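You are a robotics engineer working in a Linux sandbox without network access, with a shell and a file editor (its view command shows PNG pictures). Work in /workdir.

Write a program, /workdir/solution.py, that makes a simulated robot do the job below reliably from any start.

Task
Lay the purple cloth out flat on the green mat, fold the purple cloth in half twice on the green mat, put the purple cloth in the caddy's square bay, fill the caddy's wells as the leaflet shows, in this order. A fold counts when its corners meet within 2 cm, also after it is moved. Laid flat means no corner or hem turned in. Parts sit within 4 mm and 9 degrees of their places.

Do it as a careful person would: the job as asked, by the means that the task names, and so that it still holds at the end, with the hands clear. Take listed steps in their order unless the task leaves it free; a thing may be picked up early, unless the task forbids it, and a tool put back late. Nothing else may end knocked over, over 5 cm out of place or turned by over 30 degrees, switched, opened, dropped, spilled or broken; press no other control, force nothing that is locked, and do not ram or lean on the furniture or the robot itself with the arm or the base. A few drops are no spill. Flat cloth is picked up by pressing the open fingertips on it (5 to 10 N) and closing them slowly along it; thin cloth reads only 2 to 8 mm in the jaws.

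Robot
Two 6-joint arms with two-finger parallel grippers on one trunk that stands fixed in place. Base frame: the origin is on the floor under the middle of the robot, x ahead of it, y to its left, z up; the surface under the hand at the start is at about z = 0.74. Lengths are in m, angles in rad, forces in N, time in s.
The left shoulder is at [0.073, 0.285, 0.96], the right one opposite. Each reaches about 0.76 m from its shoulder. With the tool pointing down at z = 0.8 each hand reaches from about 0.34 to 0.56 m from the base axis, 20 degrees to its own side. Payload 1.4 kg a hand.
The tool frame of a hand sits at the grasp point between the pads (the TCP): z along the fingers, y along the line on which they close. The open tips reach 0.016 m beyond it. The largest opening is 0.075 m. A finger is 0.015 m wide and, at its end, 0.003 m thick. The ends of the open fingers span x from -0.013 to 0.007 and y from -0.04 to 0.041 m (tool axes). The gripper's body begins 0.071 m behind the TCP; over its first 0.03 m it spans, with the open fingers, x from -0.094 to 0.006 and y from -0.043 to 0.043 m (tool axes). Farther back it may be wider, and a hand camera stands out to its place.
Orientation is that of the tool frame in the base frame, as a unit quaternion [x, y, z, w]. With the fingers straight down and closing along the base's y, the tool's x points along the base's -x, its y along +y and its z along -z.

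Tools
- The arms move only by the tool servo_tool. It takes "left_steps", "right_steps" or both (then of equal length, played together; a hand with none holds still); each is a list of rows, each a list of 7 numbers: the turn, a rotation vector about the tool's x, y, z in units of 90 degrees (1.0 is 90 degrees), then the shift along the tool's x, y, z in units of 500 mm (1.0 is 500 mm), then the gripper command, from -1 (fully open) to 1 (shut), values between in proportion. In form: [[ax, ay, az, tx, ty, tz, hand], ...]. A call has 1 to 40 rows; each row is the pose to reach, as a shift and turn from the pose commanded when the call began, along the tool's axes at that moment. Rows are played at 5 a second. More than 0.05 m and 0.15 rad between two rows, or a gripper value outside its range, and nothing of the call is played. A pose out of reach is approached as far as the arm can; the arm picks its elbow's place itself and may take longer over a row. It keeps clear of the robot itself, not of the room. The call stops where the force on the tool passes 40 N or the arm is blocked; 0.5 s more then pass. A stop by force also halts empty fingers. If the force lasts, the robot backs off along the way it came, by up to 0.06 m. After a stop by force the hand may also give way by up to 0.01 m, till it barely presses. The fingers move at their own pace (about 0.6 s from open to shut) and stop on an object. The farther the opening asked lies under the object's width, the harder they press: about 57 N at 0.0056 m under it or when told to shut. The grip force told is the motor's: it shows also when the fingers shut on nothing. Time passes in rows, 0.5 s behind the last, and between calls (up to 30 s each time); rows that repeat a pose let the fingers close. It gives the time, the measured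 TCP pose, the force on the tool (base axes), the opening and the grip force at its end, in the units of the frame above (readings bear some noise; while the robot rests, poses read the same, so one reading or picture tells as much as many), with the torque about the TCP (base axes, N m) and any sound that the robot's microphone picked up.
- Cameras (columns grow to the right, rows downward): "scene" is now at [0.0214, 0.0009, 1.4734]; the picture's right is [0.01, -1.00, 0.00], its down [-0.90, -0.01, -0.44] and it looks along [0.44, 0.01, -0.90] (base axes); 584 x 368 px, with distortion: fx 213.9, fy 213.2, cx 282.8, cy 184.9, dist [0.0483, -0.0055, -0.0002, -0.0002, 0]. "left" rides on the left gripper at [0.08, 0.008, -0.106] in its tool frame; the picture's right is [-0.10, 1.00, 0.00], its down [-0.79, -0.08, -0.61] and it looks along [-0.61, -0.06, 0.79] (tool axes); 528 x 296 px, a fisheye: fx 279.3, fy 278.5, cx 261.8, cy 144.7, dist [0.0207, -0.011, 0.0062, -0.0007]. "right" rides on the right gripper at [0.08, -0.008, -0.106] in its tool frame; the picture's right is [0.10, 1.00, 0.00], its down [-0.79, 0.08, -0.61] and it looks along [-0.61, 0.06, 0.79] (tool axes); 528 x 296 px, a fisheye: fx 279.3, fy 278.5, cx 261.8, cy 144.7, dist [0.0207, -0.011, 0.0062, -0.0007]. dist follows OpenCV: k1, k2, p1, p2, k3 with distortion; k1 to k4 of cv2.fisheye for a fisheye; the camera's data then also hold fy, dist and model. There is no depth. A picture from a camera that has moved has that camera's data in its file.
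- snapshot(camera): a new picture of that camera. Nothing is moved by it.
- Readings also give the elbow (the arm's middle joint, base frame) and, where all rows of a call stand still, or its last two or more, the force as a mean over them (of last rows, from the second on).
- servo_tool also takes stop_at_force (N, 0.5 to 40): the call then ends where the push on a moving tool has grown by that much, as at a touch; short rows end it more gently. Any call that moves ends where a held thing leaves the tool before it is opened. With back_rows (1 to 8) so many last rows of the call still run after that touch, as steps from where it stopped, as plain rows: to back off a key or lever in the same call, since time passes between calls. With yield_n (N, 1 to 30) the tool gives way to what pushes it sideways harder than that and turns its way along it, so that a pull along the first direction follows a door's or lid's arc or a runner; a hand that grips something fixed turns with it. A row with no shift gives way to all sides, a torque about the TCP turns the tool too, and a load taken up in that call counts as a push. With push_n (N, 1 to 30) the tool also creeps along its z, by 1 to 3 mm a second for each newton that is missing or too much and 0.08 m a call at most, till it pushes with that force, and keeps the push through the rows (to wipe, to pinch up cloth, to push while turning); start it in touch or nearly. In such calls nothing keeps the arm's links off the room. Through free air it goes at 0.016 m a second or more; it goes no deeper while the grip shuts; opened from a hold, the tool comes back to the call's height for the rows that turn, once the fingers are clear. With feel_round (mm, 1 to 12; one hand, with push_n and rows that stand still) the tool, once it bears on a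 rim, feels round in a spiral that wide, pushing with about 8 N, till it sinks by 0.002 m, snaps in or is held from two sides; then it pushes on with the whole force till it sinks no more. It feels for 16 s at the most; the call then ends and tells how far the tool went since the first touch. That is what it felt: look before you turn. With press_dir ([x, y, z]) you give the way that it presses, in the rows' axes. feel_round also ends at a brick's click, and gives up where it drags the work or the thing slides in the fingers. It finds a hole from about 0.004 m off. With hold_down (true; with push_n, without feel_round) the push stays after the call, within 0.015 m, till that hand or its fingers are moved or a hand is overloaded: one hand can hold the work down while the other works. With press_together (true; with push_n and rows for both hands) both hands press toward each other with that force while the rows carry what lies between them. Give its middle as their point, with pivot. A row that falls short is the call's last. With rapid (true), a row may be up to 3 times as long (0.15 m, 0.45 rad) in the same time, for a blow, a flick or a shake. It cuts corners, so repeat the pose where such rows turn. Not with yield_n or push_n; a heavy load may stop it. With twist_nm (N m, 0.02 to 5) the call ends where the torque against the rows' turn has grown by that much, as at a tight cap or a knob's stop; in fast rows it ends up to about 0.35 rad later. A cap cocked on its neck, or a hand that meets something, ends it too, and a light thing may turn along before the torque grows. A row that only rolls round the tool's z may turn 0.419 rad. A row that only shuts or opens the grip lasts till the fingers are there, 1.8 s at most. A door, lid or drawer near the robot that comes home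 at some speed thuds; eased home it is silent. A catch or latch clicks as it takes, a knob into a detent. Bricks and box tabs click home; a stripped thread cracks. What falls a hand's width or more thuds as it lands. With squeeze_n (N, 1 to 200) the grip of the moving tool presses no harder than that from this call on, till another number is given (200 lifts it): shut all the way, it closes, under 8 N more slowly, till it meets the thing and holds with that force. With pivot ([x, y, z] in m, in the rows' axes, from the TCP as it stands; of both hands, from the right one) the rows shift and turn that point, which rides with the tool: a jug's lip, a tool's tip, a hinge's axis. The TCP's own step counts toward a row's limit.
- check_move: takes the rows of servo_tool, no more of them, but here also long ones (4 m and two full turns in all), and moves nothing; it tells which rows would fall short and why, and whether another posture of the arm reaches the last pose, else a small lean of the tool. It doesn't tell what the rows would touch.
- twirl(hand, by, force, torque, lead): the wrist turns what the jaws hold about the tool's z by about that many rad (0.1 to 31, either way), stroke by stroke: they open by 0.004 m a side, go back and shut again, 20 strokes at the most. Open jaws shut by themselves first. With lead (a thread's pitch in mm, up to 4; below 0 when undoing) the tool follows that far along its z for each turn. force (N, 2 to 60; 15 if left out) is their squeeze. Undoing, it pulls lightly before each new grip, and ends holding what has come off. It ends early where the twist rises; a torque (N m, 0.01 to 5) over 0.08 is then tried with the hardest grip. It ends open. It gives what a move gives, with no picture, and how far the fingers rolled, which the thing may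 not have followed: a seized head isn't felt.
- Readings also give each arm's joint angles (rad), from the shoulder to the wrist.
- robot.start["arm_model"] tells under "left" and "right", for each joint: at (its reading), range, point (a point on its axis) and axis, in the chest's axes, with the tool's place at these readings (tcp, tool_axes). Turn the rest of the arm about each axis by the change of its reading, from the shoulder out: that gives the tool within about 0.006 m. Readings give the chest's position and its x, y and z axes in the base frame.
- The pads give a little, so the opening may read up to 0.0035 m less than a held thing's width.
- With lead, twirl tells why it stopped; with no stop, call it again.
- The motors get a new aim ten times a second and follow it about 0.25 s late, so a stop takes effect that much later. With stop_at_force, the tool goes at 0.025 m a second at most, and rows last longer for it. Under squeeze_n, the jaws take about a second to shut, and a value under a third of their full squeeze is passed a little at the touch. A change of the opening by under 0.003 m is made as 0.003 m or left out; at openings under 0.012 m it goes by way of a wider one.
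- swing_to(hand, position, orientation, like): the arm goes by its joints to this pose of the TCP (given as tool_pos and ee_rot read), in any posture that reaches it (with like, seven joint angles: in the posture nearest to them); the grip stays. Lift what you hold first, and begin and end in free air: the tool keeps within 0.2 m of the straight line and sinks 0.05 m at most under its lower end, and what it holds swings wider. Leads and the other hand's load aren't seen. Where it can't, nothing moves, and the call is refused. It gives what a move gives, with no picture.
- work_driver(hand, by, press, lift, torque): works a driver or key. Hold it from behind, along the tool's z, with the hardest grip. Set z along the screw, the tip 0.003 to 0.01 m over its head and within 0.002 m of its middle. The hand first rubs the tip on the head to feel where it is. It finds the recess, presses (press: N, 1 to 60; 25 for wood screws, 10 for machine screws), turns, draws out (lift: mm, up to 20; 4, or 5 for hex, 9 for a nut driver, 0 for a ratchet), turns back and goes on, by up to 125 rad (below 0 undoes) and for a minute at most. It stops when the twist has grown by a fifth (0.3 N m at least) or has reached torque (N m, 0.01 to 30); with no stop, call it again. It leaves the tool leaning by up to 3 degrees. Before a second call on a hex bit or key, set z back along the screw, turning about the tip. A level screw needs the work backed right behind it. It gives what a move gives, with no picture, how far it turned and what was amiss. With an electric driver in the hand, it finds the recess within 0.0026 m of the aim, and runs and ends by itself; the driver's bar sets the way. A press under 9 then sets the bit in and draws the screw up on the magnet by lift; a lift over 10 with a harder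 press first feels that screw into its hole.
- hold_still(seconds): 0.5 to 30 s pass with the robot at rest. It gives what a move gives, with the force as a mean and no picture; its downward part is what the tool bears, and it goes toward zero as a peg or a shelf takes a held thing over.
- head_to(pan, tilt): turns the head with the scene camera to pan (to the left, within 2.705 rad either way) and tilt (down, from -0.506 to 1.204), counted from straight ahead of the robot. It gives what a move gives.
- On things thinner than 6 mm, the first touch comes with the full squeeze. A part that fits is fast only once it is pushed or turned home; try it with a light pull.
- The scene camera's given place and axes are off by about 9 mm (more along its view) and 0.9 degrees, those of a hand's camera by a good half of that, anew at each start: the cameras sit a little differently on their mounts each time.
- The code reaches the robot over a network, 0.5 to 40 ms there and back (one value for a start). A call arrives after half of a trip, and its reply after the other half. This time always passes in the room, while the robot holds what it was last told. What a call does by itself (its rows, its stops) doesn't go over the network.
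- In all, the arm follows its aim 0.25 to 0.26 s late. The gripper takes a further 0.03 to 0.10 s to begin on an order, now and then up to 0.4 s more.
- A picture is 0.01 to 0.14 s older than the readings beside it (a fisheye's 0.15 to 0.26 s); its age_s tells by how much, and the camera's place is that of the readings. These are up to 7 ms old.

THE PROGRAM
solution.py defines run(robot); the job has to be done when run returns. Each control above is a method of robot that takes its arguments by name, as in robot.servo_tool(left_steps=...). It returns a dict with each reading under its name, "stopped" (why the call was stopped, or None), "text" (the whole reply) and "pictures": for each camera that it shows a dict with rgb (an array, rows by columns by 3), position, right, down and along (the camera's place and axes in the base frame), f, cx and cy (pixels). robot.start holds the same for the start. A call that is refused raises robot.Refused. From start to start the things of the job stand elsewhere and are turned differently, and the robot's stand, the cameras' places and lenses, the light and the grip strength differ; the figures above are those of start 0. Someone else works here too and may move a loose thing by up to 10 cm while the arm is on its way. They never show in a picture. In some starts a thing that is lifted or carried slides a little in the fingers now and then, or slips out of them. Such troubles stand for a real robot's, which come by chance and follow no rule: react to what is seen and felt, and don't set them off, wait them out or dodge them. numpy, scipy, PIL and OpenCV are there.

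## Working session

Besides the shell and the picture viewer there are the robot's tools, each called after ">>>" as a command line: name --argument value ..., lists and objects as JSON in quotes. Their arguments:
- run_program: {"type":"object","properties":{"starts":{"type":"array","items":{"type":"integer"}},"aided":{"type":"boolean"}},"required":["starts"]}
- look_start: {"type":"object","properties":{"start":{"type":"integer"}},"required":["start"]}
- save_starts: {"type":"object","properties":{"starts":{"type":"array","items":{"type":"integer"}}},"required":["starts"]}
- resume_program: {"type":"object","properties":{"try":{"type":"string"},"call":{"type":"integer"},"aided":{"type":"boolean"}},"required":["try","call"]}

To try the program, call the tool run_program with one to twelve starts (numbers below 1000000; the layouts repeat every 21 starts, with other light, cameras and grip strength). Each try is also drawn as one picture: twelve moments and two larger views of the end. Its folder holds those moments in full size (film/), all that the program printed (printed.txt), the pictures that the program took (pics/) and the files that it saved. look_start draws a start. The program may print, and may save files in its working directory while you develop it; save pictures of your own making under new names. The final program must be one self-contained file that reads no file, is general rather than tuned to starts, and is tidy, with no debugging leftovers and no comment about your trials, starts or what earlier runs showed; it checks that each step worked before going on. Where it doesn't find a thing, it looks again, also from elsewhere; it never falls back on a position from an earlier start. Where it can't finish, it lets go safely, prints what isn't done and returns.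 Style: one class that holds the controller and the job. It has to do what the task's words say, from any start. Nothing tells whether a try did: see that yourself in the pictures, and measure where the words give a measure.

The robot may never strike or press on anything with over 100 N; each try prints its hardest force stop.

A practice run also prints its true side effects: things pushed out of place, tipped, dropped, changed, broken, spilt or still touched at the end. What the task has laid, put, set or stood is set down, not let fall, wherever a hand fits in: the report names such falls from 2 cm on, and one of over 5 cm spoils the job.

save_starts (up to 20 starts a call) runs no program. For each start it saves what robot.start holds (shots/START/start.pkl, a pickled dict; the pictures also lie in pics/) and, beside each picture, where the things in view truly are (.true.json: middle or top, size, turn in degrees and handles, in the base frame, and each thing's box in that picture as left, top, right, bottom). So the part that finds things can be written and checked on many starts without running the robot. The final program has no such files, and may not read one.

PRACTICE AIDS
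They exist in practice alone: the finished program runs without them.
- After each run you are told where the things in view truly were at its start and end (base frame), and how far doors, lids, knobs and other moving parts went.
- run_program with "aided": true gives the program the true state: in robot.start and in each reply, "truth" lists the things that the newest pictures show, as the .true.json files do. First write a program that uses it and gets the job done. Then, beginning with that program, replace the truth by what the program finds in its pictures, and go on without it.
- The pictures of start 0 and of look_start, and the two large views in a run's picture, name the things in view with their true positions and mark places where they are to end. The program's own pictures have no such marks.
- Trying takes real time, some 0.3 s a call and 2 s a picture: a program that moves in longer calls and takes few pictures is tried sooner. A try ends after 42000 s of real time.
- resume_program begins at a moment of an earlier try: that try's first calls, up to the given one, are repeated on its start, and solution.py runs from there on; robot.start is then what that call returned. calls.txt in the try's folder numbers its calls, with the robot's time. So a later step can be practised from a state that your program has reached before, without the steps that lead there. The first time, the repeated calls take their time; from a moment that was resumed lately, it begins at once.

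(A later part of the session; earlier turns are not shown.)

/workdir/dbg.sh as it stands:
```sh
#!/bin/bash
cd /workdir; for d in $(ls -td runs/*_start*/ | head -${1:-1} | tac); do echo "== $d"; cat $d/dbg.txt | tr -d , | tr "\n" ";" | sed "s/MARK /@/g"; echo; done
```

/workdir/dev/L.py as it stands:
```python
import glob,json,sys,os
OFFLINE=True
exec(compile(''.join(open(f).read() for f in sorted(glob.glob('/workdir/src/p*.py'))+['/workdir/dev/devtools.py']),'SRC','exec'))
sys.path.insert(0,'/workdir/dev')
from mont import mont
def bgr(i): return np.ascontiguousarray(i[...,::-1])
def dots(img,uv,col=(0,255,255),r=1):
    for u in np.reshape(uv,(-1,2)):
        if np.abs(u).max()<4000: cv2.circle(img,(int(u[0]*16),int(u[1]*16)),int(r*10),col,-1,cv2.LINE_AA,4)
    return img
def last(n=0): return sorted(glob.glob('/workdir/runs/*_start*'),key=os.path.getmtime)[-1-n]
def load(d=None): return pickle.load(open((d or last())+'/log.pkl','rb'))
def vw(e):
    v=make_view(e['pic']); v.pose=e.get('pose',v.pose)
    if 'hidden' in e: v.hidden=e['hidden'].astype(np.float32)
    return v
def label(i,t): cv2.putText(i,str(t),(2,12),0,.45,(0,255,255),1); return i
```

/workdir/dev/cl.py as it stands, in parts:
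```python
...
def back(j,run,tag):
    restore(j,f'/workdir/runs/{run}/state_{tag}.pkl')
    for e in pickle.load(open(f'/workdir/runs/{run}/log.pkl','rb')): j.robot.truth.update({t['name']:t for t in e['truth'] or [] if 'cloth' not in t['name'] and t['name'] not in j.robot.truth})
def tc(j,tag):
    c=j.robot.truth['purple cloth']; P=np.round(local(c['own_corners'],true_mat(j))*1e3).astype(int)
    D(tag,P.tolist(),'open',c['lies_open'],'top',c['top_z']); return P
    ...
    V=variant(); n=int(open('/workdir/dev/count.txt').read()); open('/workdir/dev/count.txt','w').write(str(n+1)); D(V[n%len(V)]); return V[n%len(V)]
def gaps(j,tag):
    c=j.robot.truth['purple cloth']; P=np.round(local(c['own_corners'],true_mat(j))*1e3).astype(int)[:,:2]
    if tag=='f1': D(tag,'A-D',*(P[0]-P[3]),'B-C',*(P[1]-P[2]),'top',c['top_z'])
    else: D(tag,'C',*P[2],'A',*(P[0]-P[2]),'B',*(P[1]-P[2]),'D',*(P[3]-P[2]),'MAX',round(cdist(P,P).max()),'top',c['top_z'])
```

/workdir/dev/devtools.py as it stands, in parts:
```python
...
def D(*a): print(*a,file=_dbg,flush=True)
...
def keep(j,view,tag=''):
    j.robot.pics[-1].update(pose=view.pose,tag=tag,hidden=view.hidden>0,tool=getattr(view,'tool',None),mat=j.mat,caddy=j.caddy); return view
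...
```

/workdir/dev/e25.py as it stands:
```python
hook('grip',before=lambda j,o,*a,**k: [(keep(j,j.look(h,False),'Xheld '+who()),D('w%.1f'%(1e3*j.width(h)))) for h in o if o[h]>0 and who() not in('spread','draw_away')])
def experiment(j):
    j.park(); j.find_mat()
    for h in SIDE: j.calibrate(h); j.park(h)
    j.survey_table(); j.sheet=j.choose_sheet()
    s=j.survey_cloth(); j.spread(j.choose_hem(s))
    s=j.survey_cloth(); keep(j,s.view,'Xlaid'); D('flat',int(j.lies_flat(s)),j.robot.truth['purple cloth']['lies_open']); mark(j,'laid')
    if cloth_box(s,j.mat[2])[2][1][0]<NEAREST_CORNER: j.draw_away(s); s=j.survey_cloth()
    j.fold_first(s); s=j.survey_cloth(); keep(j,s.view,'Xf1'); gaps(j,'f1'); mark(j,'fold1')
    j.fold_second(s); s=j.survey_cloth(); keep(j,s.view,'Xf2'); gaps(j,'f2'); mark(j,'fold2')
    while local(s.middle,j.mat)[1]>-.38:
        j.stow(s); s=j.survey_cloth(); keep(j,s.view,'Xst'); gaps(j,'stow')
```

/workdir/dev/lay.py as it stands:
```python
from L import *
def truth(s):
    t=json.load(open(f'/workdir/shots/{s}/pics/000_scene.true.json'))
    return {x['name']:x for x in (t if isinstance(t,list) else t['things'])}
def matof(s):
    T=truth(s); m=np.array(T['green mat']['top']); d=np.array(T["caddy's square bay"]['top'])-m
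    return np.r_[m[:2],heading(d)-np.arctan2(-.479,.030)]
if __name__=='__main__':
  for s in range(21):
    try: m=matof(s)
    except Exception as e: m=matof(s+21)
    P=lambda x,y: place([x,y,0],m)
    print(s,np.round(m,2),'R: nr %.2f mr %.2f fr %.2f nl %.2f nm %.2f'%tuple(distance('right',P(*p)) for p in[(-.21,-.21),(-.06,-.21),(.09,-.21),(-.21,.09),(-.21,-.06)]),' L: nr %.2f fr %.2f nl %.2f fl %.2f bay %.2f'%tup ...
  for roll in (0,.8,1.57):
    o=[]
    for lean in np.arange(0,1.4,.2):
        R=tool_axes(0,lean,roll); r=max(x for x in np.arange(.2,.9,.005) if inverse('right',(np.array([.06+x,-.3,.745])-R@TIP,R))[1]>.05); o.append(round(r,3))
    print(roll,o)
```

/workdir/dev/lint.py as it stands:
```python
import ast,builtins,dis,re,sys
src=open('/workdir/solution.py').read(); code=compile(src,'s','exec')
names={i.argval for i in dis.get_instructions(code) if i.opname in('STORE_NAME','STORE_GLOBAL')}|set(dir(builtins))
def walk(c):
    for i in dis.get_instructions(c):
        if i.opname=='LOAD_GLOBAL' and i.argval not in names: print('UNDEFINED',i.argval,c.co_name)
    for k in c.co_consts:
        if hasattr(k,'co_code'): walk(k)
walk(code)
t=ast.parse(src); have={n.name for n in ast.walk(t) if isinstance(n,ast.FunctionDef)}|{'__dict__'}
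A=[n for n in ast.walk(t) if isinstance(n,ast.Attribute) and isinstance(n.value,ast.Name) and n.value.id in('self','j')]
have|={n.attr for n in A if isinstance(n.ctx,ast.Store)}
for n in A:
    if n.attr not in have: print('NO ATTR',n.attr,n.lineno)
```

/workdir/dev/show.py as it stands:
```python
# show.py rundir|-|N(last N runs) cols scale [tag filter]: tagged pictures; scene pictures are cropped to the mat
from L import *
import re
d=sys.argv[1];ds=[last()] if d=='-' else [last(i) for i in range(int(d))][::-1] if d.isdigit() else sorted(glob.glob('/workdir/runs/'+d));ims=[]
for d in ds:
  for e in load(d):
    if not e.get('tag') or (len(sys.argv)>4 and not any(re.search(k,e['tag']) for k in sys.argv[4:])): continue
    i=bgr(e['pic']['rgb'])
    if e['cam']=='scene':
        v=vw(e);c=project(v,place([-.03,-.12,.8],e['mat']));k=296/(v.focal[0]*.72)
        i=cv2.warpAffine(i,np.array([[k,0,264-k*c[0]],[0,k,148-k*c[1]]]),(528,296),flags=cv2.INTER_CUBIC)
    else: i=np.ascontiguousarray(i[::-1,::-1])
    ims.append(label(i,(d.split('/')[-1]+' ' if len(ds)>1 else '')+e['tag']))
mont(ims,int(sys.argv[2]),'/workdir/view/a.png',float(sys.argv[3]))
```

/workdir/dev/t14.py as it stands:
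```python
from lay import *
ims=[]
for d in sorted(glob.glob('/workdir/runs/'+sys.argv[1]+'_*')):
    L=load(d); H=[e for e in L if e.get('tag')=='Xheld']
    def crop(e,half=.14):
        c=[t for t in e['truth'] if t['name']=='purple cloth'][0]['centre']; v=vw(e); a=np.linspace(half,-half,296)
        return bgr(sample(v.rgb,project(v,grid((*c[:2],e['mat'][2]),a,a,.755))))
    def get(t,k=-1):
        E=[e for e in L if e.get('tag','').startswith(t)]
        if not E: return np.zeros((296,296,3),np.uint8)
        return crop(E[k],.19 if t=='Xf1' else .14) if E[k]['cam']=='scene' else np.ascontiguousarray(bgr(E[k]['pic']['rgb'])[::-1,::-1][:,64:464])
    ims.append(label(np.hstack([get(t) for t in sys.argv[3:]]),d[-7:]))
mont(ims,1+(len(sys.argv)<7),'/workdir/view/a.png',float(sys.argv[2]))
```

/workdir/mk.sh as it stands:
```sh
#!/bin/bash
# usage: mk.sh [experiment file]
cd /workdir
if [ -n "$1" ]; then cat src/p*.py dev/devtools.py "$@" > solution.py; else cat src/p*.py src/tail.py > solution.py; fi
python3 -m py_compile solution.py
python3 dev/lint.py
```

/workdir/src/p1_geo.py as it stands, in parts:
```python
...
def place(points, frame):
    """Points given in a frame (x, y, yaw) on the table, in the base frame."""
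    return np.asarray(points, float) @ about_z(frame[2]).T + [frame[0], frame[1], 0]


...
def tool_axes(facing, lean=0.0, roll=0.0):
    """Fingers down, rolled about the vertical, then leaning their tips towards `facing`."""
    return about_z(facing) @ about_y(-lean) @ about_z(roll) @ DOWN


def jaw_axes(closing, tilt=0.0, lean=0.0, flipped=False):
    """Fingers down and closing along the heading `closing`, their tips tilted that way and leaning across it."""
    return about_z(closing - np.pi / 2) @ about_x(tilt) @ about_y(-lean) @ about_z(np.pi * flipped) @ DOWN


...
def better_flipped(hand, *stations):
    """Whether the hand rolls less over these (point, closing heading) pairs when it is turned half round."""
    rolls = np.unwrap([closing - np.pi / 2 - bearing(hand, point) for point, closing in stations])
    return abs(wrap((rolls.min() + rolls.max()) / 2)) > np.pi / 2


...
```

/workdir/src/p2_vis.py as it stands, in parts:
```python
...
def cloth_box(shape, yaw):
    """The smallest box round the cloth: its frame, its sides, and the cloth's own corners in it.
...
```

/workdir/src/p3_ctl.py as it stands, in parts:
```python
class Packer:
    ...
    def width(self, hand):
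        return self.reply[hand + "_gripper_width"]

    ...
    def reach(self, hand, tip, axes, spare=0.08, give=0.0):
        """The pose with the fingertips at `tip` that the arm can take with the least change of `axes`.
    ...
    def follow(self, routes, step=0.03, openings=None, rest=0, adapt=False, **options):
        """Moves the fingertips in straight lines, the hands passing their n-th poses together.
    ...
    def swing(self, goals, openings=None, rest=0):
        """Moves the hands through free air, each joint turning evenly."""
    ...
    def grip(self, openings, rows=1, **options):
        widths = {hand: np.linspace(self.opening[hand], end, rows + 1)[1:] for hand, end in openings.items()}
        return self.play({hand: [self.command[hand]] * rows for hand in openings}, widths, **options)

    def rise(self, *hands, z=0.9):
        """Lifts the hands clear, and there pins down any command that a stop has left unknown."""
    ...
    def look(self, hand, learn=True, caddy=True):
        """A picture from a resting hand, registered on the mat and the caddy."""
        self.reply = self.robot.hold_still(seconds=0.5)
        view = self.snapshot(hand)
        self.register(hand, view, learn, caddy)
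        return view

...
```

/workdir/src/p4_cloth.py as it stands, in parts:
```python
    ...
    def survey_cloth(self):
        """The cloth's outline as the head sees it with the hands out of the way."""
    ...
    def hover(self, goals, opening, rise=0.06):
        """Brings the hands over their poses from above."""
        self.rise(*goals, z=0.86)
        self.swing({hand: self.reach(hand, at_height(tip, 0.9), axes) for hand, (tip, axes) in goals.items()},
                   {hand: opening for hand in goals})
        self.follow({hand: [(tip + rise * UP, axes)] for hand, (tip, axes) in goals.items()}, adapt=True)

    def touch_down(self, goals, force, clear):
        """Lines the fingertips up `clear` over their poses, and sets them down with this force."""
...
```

>>> run_program --starts '[0,2,6,10,13,19]' --aided true

```text
start 0: the program ran to its end; ended at 169 s after 97 calls; force stops 0; side effects: pk cloth is still touched; picture: runs/051_start0/film.png
truly, at the start (base frame, m): purple cloth middle [0.394, -0.103, 0.749], its own corners [[0.497, -0.137, 0.762], [0.211, -0.103, 0.766], [0.267, -0.099, 0.748], [0.549, -0.03, 0.743]], 43% lying open; green mat top [0.376, 0.191, 0.741], turned -77.0 degrees; caddy's square bay top [0.517, -0.268, 0.745], turned -77.0 degrees; wax tin middle [0.316, -0.39, 0.76], turned 96.0 degrees; chrome paste tin middle [0.383, -0.455, 0.76], turned -109.0 degrees; alloy polish bottle middle [0.378, -0.337, 0.782], turned -143.0 degrees; touch-up paint bottle middle [0.245, -0.412, 0.77], turned -130.0 degrees; visor spray bottle middle [0.303, -0.475, 0.785], turned 6.0 degrees; saddle soap bottle middle [0.279, -0.329, 0.78], turned 141.0 degrees; spoke brush middle [0.241, -0.201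, 0.777], turned -31.0 degrees; caddy middle [0.531, -0.327, 0.755], turned -77.0 degrees
truly, at the end (base frame, m): purple cloth middle [0.382, 0.183, 0.759], its own corners [[0.358, 0.07, 0.753], [0.375, 0.308, 0.871], [0.254, 0.306, 0.745], [0.302, 0.011, 0.746]], 63% lying open; green mat top [0.376, 0.191, 0.741], turned -77.0 degrees; touch-up paint bottle middle [0.245, -0.412, 0.77], turned -130.0 degrees; visor spray bottle middle [0.303, -0.475, 0.785], turned 6.0 degrees; saddle soap bottle middle [0.279, -0.329, 0.78], turned 141.0 degrees; spoke brush middle [0.241, -0.201, 0.777], turned -31.0 degrees; folded yellow t-shirt middle [0.369, 0.599, 0.771], turned -75.0 degrees; folded blue t-shirt middle [0.382, 0.594, 0.75], turned -78.0 degrees; orange t-shirt middle [0.146, 0.535, 0.778], its own corners (two of the hem, then the upper outer ends) [[0.075, 0.517, 0.741], [0.141, 0.547, 0.741], [0.22, 0.455, 0.741], [0.078, 0.604, 0.741]], the middle of its top edge [0.225, 0.543, 0.747], 19% lying open; polishing kit leaflet middle [0.756, -0.178, 0.873], turned -73.0 degrees; caddy middle [0.531, -0.327, 0.755], turned -77.0 degrees

start 2: the program ran to its end; ended at 284 s after 177 calls; force stops 0; side effects: none; picture: runs/051_start2/film.png
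truly, at the start (base frame, m): purple cloth middle [0.501, 0.01, 0.749], its own corners [[0.594, -0.045, 0.762], [0.322, 0.05, 0.766], [0.378, 0.042, 0.748], [0.668, 0.048, 0.743]], 43% lying open; green mat top [0.548, 0.301, 0.741], turned -89.0 degrees; caddy's square bay top [0.585, -0.177, 0.745], turned -89.0 degrees; wax tin middle [0.412, -0.128, 0.76], turned -57.0 degrees; chrome paste tin middle [0.372, -0.392, 0.76], turned -126.0 degrees; alloy polish bottle middle [0.427, -0.319, 0.782], turned -61.0 degrees; touch-up paint bottle middle [0.361, -0.295, 0.77], turned 110.0 degrees; visor spray bottle middle [0.364, -0.221, 0.785], turned -42.0 degrees; saddle soap bottle middle [0.31, -0.083, 0.78], turned 64.0 degrees; spoke brush middle [0.422, -0.212, 0.777], turned 42.0 degrees; caddy middle [0.586, -0.238, 0.755], turned -89.0 degrees
truly, at the end (base frame, m): green mat top [0.548, 0.301, 0.741], turned -89.0 degrees; chrome paste tin middle [0.372, -0.392, 0.76], turned -126.0 degrees; alloy polish bottle middle [0.427, -0.319, 0.782], turned -61.0 degrees; touch-up paint bottle middle [0.361, -0.295, 0.77], turned 110.0 degrees; orange t-shirt middle [0.397, 0.687, 0.778], its own corners (two of the hem, then the upper outer ends) [[0.324, 0.685, 0.741], [0.395, 0.7, 0.741], [0.453, 0.592, 0.741], [0.346, 0.769, 0.741]], the middle of its top edge [0.477, 0.678, 0.747], 19% lying open

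start 6: the program ran to its end; ended at 150 s after 92 calls; force stops 0; side effects: pk cloth is still touched; picture: runs/051_start6/film.png
truly, at the start (base frame, m): purple cloth middle [0.402, -0.211, 0.749], its own corners [[0.491, -0.272, 0.762], [0.225, -0.161, 0.766], [0.281, -0.172, 0.748], [0.571, -0.183, 0.743]], 43% lying open; green mat top [0.465, 0.076, 0.741], turned -92.0 degrees; caddy's square bay top [0.475, -0.403, 0.745], turned -92.0 degrees; wax tin middle [0.285, -0.437, 0.76], turned 117.0 degrees; chrome paste tin middle [0.298, -0.593, 0.76], turned 167.0 degrees; alloy polish bottle middle [0.216, -0.639, 0.782], turned -40.0 degrees; touch-up paint bottle middle [0.237, -0.309, 0.77], turned 69.0 degrees; visor spray bottle middle [0.25, -0.529, 0.785], turned 114.0 degrees; saddle soap bottle middle [0.312, -0.524, 0.78], turned -96.0 degrees; spoke brush middle [0.217, -0.38, 0.777], turned -76.0 degrees; caddy middle [0.473, -0.464, 0.755], turned -92.0 degrees
truly, at the end (base frame, m): purple cloth middle [0.474, 0.086, 0.746], its own corners [[0.321, -0.06, 0.744], [0.327, 0.231, 0.788], [0.612, 0.237, 0.744], [0.617, -0.065, 0.744]], 99% lying open; green mat top [0.465, 0.076, 0.741], turned -92.0 degrees; orange t-shirt middle [0.337, 0.47, 0.778], its own corners (two of the hem, then the upper outer ends) [[0.264, 0.473, 0.741], [0.335, 0.484, 0.741], [0.387, 0.373, 0.741], [0.29, 0.556, 0.741]], the middle of its top edge [0.415, 0.457, 0.747], 19% lying open; folded yellow t-shirt middle [0.569, 0.471, 0.771], turned -91.0 degrees; folded blue t-shirt middle [0.58, 0.463, 0.75], turned -94.0 degrees

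start 10: the program ran to its end; ended at 146 s after 92 calls; force stops 0; side effects: pk cloth is still touched; picture: runs/051_start10/film.png
truly, at the start (base frame, m): purple cloth middle [0.482, 0.069, 0.749], its own corners [[0.571, 0.008, 0.762], [0.306, 0.12, 0.766], [0.362, 0.109, 0.748], [0.652, 0.096, 0.743]], 43% lying open; green mat top [0.548, 0.356, 0.741], turned -93.0 degrees; caddy's square bay top [0.554, -0.123, 0.745], turned -93.0 degrees; wax tin middle [0.314, -0.125, 0.76], turned -27.0 degrees; chrome paste tin middle [0.35, -0.248, 0.76], turned -39.0 degrees; alloy polish bottle middle [0.312, -0.05, 0.782], turned 32.0 degrees; touch-up paint bottle middle [0.354, -0.328, 0.77], turned 153.0 degrees; visor spray bottle middle [0.404, -0.327, 0.785], turned -62.0 degrees; saddle soap bottle middle [0.417, -0.05, 0.78], turned 150.0 degrees; spoke brush middle [0.394, -0.154, 0.777], turned 117.0 degrees; caddy middle [0.551, -0.184, 0.755], turned -93.0 degrees; polishing kit leaflet middle [0.779, -0.16, 0.873], turned -96.0 degrees
truly, at the end (base frame, m): purple cloth middle [0.51, 0.309, 0.749], its own corners [[0.356, 0.166, 0.744], [0.365, 0.455, 0.8], [0.65, 0.455, 0.744], [0.653, 0.154, 0.744]], 100% lying open; green mat top [0.548, 0.356, 0.741], turned -93.0 degrees; orange t-shirt middle [0.423, 0.751, 0.778], its own corners (two of the hem, then the upper outer ends) [[0.349, 0.754, 0.741], [0.421, 0.764, 0.741], [0.472, 0.653, 0.741], [0.377, 0.836, 0.741]], the middle of its top edge [0.501, 0.737, 0.747], 19% lying open; folded yellow t-shirt middle [0.655, 0.75, 0.771], turned -92.0 degrees; folded blue t-shirt middle [0.665, 0.741, 0.75], turned -94.0 degrees

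start 13: the program ran to its end; ended at 258 s after 170 calls; force stops 0; side effects: none; picture: runs/051_start13/film.png
truly, at the start (base frame, m): purple cloth middle [0.466, -0.227, 0.749], its own corners [[0.565, -0.271, 0.762], [0.284, -0.21, 0.766], [0.341, -0.21, 0.748], [0.628, -0.17, 0.744]], 42% lying open; green mat top [0.499, 0.062, 0.741], turned -82.0 degrees; caddy's square bay top [0.593, -0.408, 0.745], turned -82.0 degrees; wax tin middle [0.367, -0.499, 0.76], turned 136.0 degrees; chrome paste tin middle [0.439, -0.627, 0.76], turned 69.0 degrees; alloy polish bottle middle [0.345, -0.366, 0.782], turned -81.0 degrees; touch-up paint bottle middle [0.451, -0.516, 0.77], turned -21.0 degrees; visor spray bottle middle [0.41, -0.563, 0.785], turned -87.0 degrees; saddle soap bottle middle [0.43, -0.404, 0.78], turned 171.0 degrees; spoke brush middle [0.334, -0.569, 0.777], turned 102.0 degrees
truly, at the end (base frame, m): purple cloth middle [0.611, -0.43, 0.762], its own corners [[0.56, -0.336, 0.749], [0.542, -0.36, 0.756], [0.535, -0.368, 0.748], [0.57, -0.341, 0.76]], 26% lying open; caddy's square bay top [0.593, -0.408, 0.745], turned -82.0 degrees; wax tin middle [0.367, -0.499, 0.76], turned 136.0 degrees; chrome paste tin middle [0.439, -0.627, 0.76], turned 69.0 degrees; alloy polish bottle middle [0.345, -0.366, 0.782], turned -81.0 degrees; touch-up paint bottle middle [0.451, -0.516, 0.77], turned -21.0 degrees; visor spray bottle middle [0.41, -0.563, 0.785], turned -87.0 degrees; saddle soap bottle middle [0.43, -0.404, 0.78], turned 171.0 degrees; spoke brush middle [0.334, -0.569, 0.777], turned 102.0 degrees; orange t-shirt middle [0.303, 0.427, 0.778], its own corners (two of the hem, then the upper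 outer ends) [[0.231, 0.416, 0.741], [0.299, 0.44, 0.741], [0.369, 0.34, 0.741], [0.242, 0.503, 0.741]], the middle of its top edge [0.383, 0.427, 0.747], 19% lying open

start 19: the program ran to its end; ended at 200 s after 104 calls; force stops 0; side effects: pk cloth is still touched; picture: runs/051_start19/film.png
truly, at the start (base frame, m): purple cloth middle [0.477, 0.059, 0.749], its own corners [[0.584, 0.065, 0.762], [0.306, -0.009, 0.766], [0.357, 0.016, 0.748], [0.594, 0.184, 0.743]], 43% lying open; green mat top [0.352, 0.326, 0.741], turned -55.0 degrees; caddy's square bay top [0.651, -0.049, 0.745], turned -55.0 degrees; wax tin middle [0.549, -0.165, 0.76], turned -64.0 degrees; chrome paste tin middle [0.569, -0.356, 0.76], turned 127.0 degrees; alloy polish bottle middle [0.506, -0.255, 0.782], turned -2.0 degrees; touch-up paint bottle middle [0.423, -0.13, 0.77], turned 67.0 degrees; visor spray bottle middle [0.578, -0.227, 0.785], turned 84.0 degrees; saddle soap bottle middle [0.474, -0.201, 0.78], turned 53.0 degrees; spoke brush middle [0.474, -0.079, 0.777], turned 132.0 degrees
truly, at the end (base frame, m): purple cloth middle [0.422, 0.335, 0.748], its own corners [[0.309, 0.15, 0.745], [0.259, 0.434, 0.793], [0.514, 0.509, 0.743], [0.583, 0.235, 0.744]], 92% lying open; green mat top [0.352, 0.326, 0.741], turned -55.0 degrees; orange t-shirt middle [0.011, 0.561, 0.778], its own corners (two of the hem, then the upper outer ends) [[-0.048, 0.518, 0.741], [0.002, 0.57, 0.741], [0.11, 0.514, 0.741], [-0.077, 0.6, 0.741]], the middle of its top edge [0.082, 0.598, 0.747], 19% lying open; folded yellow t-shirt middle [0.196, 0.702, 0.771], turned -54.0 degrees; folded blue t-shirt middle [0.209, 0.702, 0.75], turned -56.0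 degrees
```

```bash
cd /workdir; ./dbg.sh 6 | cut -c1-1300; cd dev; python3 t14.py 051 .7 Xf1 'Xheld fold_second' stow Xst
```

```text
== runs/051_start10/
flat 1 0.99;@laid 73 t 122;EXC Trouble('the cloth slipped out of the fingers') ['experiment:1487' 'fold_first:1346' 'carry_hem:1283' 'carry:1133'];@end 88 t 143;
== runs/051_start6/
flat 1 0.99;@laid 73 t 124;!88 4 (right hand): the held thing left the tool;EXC Trouble('the cloth slipped out of the fingers') ['experiment:1487' 'fold_first:1346' 'carry_hem:1283' 'carry:1133'];@end 88 t 147;
== runs/051_start0/
flat 0 0.98;@laid 75 t 130;!84 1 (left hand): the arm was blocked (forearm on the other arm);!93 21 (right hand): the held thing left the tool;EXC Trouble('the cloth slipped out of the fingers') ['experiment:1487' 'fold_first:1349' 'carry_hem:1283' 'carry:1133'];@end 93 t 166;
== runs/051_start19/
flat 1 0.99;@laid 71 t 143;!100 4 (right hand): the held thing left the tool;EXC Trouble('the cloth slipped out of the fingers') ['experiment:1487' 'fold_first:1346' 'carry_hem:1283' 'carry:1133'];@end 100 t 197;
== runs/051_start13/
flat 1 1.0;@laid 74 t 129;!85 5 (left hand): the held thing left the tool;w2.3;w2.5;f1 A-D -15 16 B-C 3 10 top 0.764;@fold1 107 t 176;w5.5;f2 C -186 143 A 24 42 B 4 10 D 36 36 MAX 51 top 0.804;@fold2 138 t 213;w8.3;stow C -22 -431 A 29 28 B 8 7 D 38 22 MAX 44 top 0.805;@end 166 t 255;
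== runs/051_start2/
flat 1 0.98;@laid 72 t 126;!86 4 (right hand): the held thing left the tool;w2.5;w2.2;f1 A-D 11 24 B-C 10 14 top 0.767;@fold1 108 t 183;w3.0;f2 C -185 109 A 14 -8 B 10 11 D 11 -8 MAX 19 top 0.773;@fold2 133 t 215;w8.0;stow C -108 -135 A 14 -12 B 13 8 D 10 -16 MAX 24 top 0.777;w8.5;stow C -59 -431 A 29 -10 B 18 8 D 27 -18 MAX 32 top 0.787;@end 173 t 282;
```

View /workdir/view/a.png

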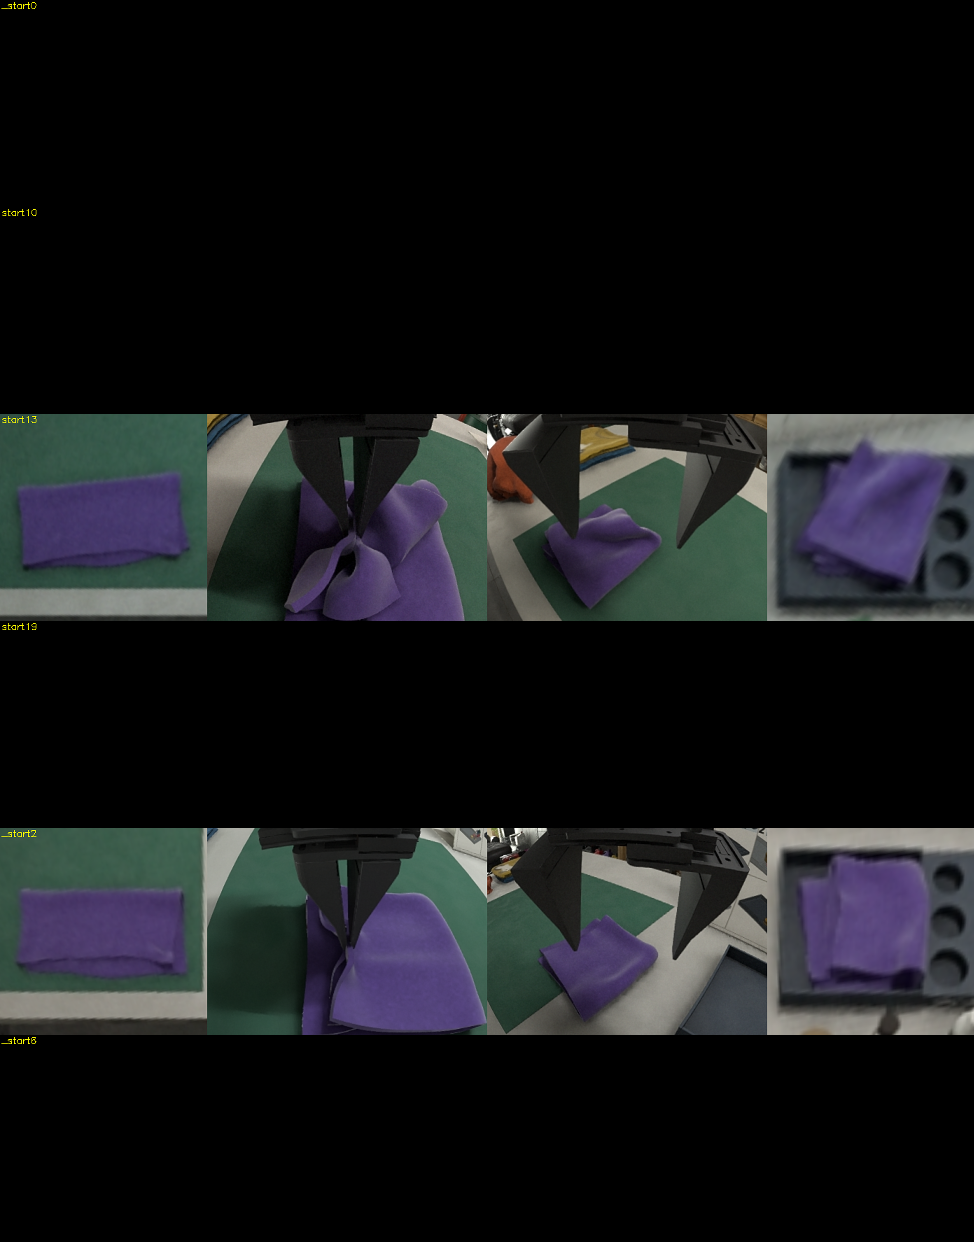

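```bash
cd /workdir/dev; python3 - <<'EOF'
s=open('e25.py').read(); g=s[s.index('def gaps'):s.index('def experiment')]
open('e25.py','w').write(s.replace(g,'')); open('cl.py','a').write(g)
EOF
cat > e33.py <<'EOF'
def experiment(j):
    back(j,'050_start7','fold1'); s=j.survey_cloth(); gaps(j,'f1')
    S,size,seen=cloth_box(s,j.mat[2]); h='left'; cl=S[2]+np.pi/2; fl=better_flipped(h,(S,cl))
    P=lambda y,z,t=0,x=0:(place([x,y,z],S),jaw_axes(cl,t,0,fl))
    j.swing({'right':j.reach('right',place([-.14,-.22,.84],S),tool_axes(S[2]+1.0,1.45))})
    def pic(t): keep(j,j.look(h),'X'+t); keep(j,j.look('right',False),'X'+t); D(t,'w%.1f'%(1e3*j.width(h))); tc(j,'')
    for op,force in ((.05,7),(.07,14),(.035,20)):
        j.hover({h:P(0,.743)},op); j.touch_down({h:P(0,.743)},force,.025); D('F',j.reply[h+'_force'][2]); j.grip({h:0.},8,squeeze_n=200)
        j.follow({h:[P(0,.8)]},.015); pic('up')
        if j.width(h)>.0055: break
        j.follow({h:[P(0,.755)]},.015); j.grip({h:.04},2)
    j.follow({h:[P(0,.92)]},.015); pic('hang')
    j.follow({h:[P(.04,.905),P(0,.885),P(-.06,.85,.2)]},.015); pic('half')
    j.follow({h:[P(-.11,.8,.5),P(-.135,.76,.7)]},.015); pic('down')
    j.grip({h:.03},3); j.rise(h,z=.86); pic('end'); gaps(j,'f2')
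EOF
cd ..; ./mk.sh dev/cl.py dev/e33.py
```

```text
(no output)
```

>>> resume_program --try "050_start7" --call 108 --aided true

```text
start 7: the program ran to its end; ended at 237 s after 42 calls; force stops 0; side effects: none; picture: runs/052_start7/film.png
truly, at the start (base frame, m): purple cloth middle [0.459, 0.081, 0.749], its own corners [[0.562, 0.047, 0.762], [0.276, 0.081, 0.766], [0.332, 0.086, 0.748], [0.614, 0.154, 0.743]], 43% lying open; green mat top [0.442, 0.375, 0.741], turned -77.0 degrees; caddy's square bay top [0.582, -0.084, 0.745], turned -77.0 degrees; wax tin middle [0.43, -0.119, 0.76], turned -78.0 degrees; chrome paste tin middle [0.496, -0.331, 0.76], turned -81.0 degrees; alloy polish bottle middle [0.392, -0.057, 0.782], turned 8.0 degrees; touch-up paint bottle middle [0.318, -0.111, 0.77], turned 51.0 degrees; visor spray bottle middle [0.422, -0.281, 0.785], turned -30.0 degrees; saddle soap bottle middle [0.37, -0.153, 0.78], turned 107.0 degrees; spoke brush middle [0.39, -0.361, 0.777], turned -106.0 degrees; caddy middle [0.596, -0.143, 0.755], turned -77.0 degrees
truly, at the end (base frame, m): purple cloth middle [0.389, 0.258, 0.757], its own corners [[0.303, 0.263, 0.751], [0.301, 0.28, 0.769], [0.358, 0.399, 0.752], [0.423, 0.213, 0.744]], 35% lying open; green mat top [0.442, 0.375, 0.741], turned -77.0 degrees; caddy's square bay top [0.582, -0.084, 0.745], turned -77.0 degrees; alloy polish bottle middle [0.332, -0.02, 0.759], turned 55.0 degrees; caddy middle [0.596, -0.143, 0.755], turned -77.0 degrees
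```

```bash
cd /workdir; ./dbg.sh 1; cd dev; python3 show.py - 4 .75 X
```

```text
== runs/052_start7/
f1 A-D -5 9 B-C 1 2 top 0.762;F 8.9;up w5.8; [[-161 -185 749] [-175 38 758] [-176 75 752] [-144 -223 746]] open 0.47 top 0.817;hang w5.8; [[-152 -79 777] [-155 -30 789] [-93 52 752] [-63 -167 746]] open 0.24 top 0.935;half w3.8; [[-161 -77 751] [-157 -42 756] [-93 52 752] [-56 -153 746]] open 0.28 top 0.862;!27  l:joint 4 at its end (1 is at the shoulder);;down w3.8; [[-161 -77 751] [-158 -60 769] [-76 43 752] [-56 -153 744]] open 0.34 top 0.788;end w29.6; [[-161 -77 751] [-159 -60 769] [-76 43 752] [-56 -153 744]] open 0.35 top 0.789;f2 C -76 43 A -85 -120 B -83 -103 D 20 -196 MAX 197 top 0.789;@end 38 t 235;
```

View /workdir/view/a.png

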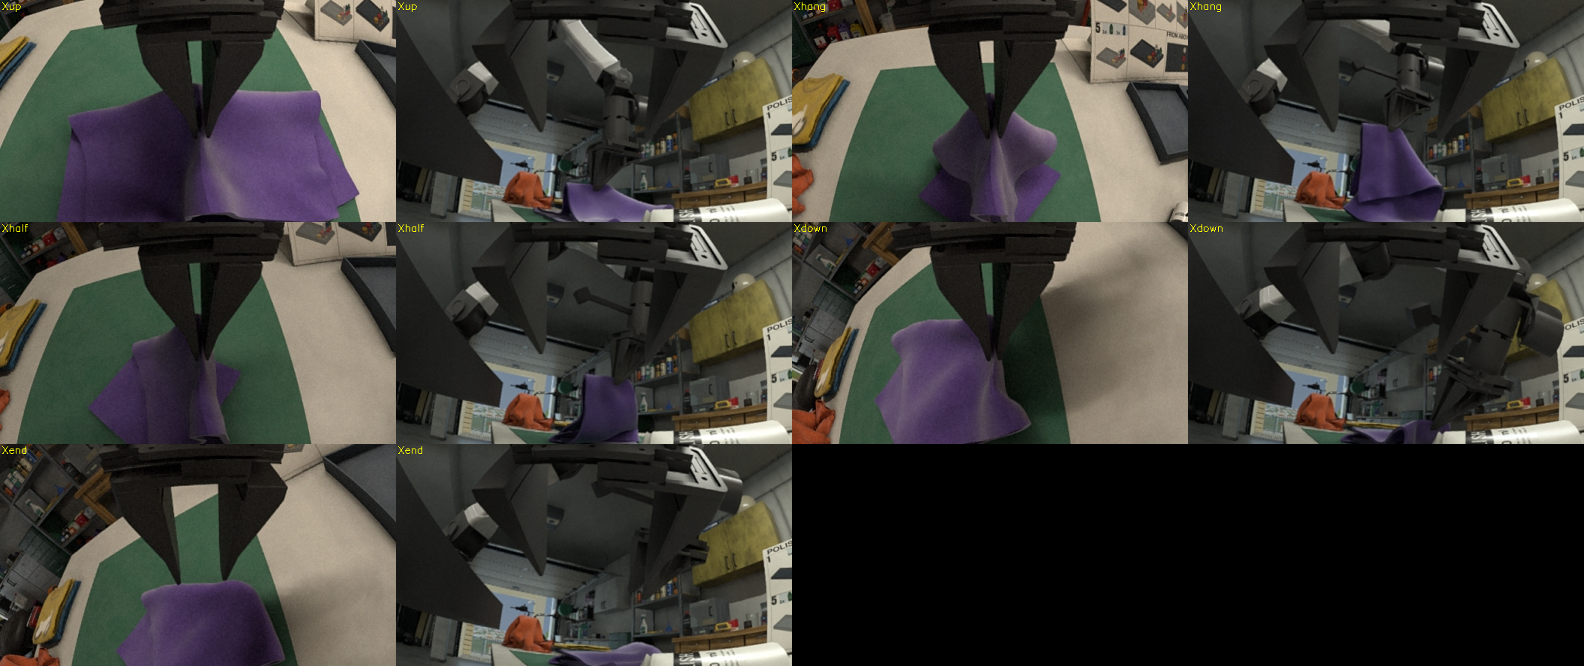

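```bash
cd /workdir; ls; wc -l src/*.py dev/*.py; cat mk.sh; cat src/p0_head.py
```

```text
__pycache__
dbg.sh
dev
mk.sh
pics
runs
shots
solution.py
src
start0
view
    81 src/p0_head.py
   227 src/p1_geo.py
   352 src/p2_vis.py
   346 src/p3_ctl.py
    57 src/p3z_world.py
   345 src/p4_cloth.py
    17 dev/L.py
    56 dev/base.py
    30 dev/cl.py
    40 dev/devtools.py
    25 dev/e1.py
    26 dev/e10.py
    11 dev/e11.py
    24 dev/e12.py
     8 dev/e13.py
    15 dev/e14.py
    15 dev/e15.py
    10 dev/e16.py
    20 dev/e2.py
    12 dev/e20.py
    11 dev/e21.py
    15 dev/e22.py
    33 dev/e23.py
    26 dev/e24.py
    12 dev/e25.py
    14 dev/e26.py
     4 dev/e27.py
    16 dev/e28.py
    17 dev/e29.py
     8 dev/e3.py
    17 dev/e30.py
    17 dev/e31.py
    23 dev/e32.py
    15 dev/e33.py
    16 dev/e4.py
    17 dev/e5.py
    14 dev/e6.py
    17 dev/e7.py
    17 dev/e8.py
    16 dev/e9.py
    10 dev/ed.py
    27 dev/em.py
    13 dev/fing.py
    31 dev/fing2.py
    54 dev/geo.py
    18 dev/kin0.py
     6 dev/lag.py
    18 dev/lay.py
    20 dev/lib.py
    14 dev/lint.py
    15 dev/mont.py
    43 dev/reg.py
    14 dev/show.py
    11 dev/t1.py
    11 dev/t10.py
    18 dev/t11.py
     4 dev/t12.py
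    11 dev/t13.py
    13 dev/t14.py
    12 dev/t15.py
    13 dev/t2.py
     9 dev/t3.py
    21 dev/t4.py
    25 dev/t5.py
     9 dev/t6.py
    12 dev/t7.py
    17 dev/t8.py
     7 dev/t9.py
    85 dev/vis.py
  2603 total
#!/bin/bash
# usage: mk.sh [experiment file]
cd /workdir
if [ -n "$1" ]; then cat src/p*.py dev/devtools.py "$@" > solution.py; else cat src/p*.py src/tail.py > solution.py; fi
python3 -m py_compile solution.py
python3 dev/lint.py
"""Lay the purple cloth flat, fold it twice, stow it in the caddy and fill the caddy's wells.

The green mat anchors the frame in which everything is measured. Each hand picture is
registered on the edges of the mat and the caddy, and these registrations keep a model of
each arm's errors up to date, so that all goals can be given as true poses.
"""
from collections import namedtuple
from contextlib import suppress
from functools import lru_cache
from itertools import combinations, product
from types import SimpleNamespace

import cv2
import numpy as np
from scipy.optimize import least_squares
from scipy.spatial.distance import cdist
from scipy.spatial.transform import Rotation

# ---- The robot -------------------------------------------------------------------------
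SIDE = {"left": 1, "right": -1}
JOINT_RANGE = np.array([[-2.583, 3.019], [-1.536, 2.059], [0.035, 3.054],
                        [-1.536, 1.536], [0.035, 3.107], [-2.059, 2.059]])
JOINT_LAG = np.array([0.005, 0.016, 0.012, 0.007, 0.007, 0.006])
MOST_ROLL = 1.92
UPPER_ARM, FOREARM, WRIST_DROP = 0.264, np.array([0.245, 0.0, 0.06]), 0.074
WRIST_TO_TCP = np.array([0.0439, 0.0, 0.1663])
DOWN = np.diag([-1.0, 1.0, -1.0])
UP = np.array([0.0, 0.0, 1.0])
FULL_OPENING = 0.075
TIP = np.array([0.0, 0.0, 0.016])
# Outline of the finger on the +y side as the hand camera sees it; y counts from its pad.
FINGER = np.array([[0.0082, 0.0221, -0.0532], [0.0072, 0.0071, -0.0141], [0.0054, 0.0033, 0.016],
                   [0.0046, 0.0007, 0.016], [-0.0052, 0.0006, 0.016], [-0.0166, 0.0003, 0.0004],
                   [-0.0393, 0.0008, -0.0276]])
# Balls round the wrist, the gripper, its camera and its fingers: place in the tool frame and radius.
HAND_BALLS = np.array([[-0.045, 0, -0.167, 0.055], [-0.042, 0, -0.068, 0.08], [0.082, 0, -0.118, 0.04], [-0.017, 0, -0.003, 0.052]])
SHOULDER_PLATE = ([-1, -0.42, 0.8], [0.146, 0.42, 0.845])
# Spread of an arm's errors: joint zeros, sag of joints 2 to 5, base place and tilt, tool place and tilt.
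ARM_SPREAD = np.array([0.02, 0.03, 0.03, 0.04, 0.04, 0.04, 0.003, 0.003, 0.015, 0.015,
                       0.02, 0.02, 0.01, 0.012, 0.015, 0.02, 0.002, 0.002, 0.003, 0.007, 0.007, 0.007])

# ---- The things of the job -------------------------------------------------------------
TABLE_Z, MAT_Z, MAT_HALF = 0.74, 0.741, 0.22
# The caddy's own frame: x away from the robot, y from the wells towards the square bay.
CADDY_HALF = np.array([0.0965, 0.1575])
BAY_MIDDLE, BAY_HALF, BAY_Z, WALL_Z = np.array([0.0, 0.061]), 0.0925, 0.745, 0.77
BLOCK_Z, WELL_Z = 0.766, 0.746
WELLS = np.array([[-0.060, -0.0665, 0.026], [0.002, -0.0665, 0.023], [0.060, -0.0665, 0.020],
                  [-0.068, -0.1265, 0.012], [-0.027, -0.1265, 0.014], [0.018, -0.1265, 0.016],
                  [0.066, -0.1265, 0.018]])
# The hands keep out of the room behind the caddy, where the leaflet leans.
LEAFLET_ROOM = ([0.135, -0.3, 0], [1, 0.3, 1.02])
# The parts in the leaflet's order. `neck` is the cap's share of the width; `looks` gives, for shares
# of the height, the logarithms of red and blue over green and the brightness beside the table's.
Part = namedtuple("Part", "name well radius height neck looks")
PARTS = (
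    Part("chrome paste tin", 1, 0.022, 0.040, 1, ((0.4, 0.7, 0, 0.22), (0.7, 0.8, 0, 0.22), (1, 0.75, 0.03, 0.5))),
    Part("wax tin", 0, 0.025, 0.040, 1, ((0.4, 0.17, -0.4, 0.28), (0.7, 0.17, -0.45, 0.28), (1, 0.17, -0.35, 0.62))),
    Part("alloy polish bottle", 2, 0.019, 0.085, 0.58, ((0.15, 0, -0.02, 0.6), (0.35, 0, -0.02, 0.65),
                                                        (0.54, 0, -0.02, 0.36), (0.76, 0, 0, 1.0), (1, 0, 0, 1.3))),
    Part("spoke brush", 4, 0.013, 0.075, 1, ((0.2, 0.22, -0.36, 0.33), (0.45, 0.22, -0.36, 0.36),
                                             (0.88, 0.04, -0.03, 0.2), (1, 0.06, -0.04, 0.34))),
    Part("touch-up paint bottle", 3, 0.011, 0.060, 0.58, ((0.2, 0, -0.03, 0.22), (0.56, 0, 0, 0.5),
                                                          (0.8, 0, 0, 0.24), (1, 0, 0, 0.33))),
    Part("saddle soap bottle", 6, 0.017, 0.080, 0.58, ((0.14, -0.25, -0.2, 0.3), (0.6, -0.4, -0.28, 0.3),
                                                       (0.76, -0.45, -0.3, 0.36), (1, -0.4, -0.26, 0.52))),
    Part("visor spray bottle", 5, 0.015, 0.090, 0.58, ((0.14, -0.18, 0.3, 0.3), (0.6, -0.26, 0.42, 0.38),
                                                       (0.76, -0.35, 0.5, 0.4), (1, -0.3, 0.46, 0.54))))
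CLOTH_SIDE, CLOTH_Z, STACK_Z, RAISED_Z = 0.30, 0.745, 0.755, 0.763
HIGH = 0.805
# The least x at which an upright hand can pinch a hem beside the robot's shoulder plate.
NEAREST_CORNER = 0.228
# In a bite at the cloth's edge, the outer fingertip comes down this far beside it.
OUTSIDE = 0.011
# A corner of the cloth's outline as seen from `eye`; `share` tells how much of a disc round it is cloth.
Corner = namedtuple("Corner", "point outward share eye")


class Trouble(Exception):
    """A step did not work out."""
```

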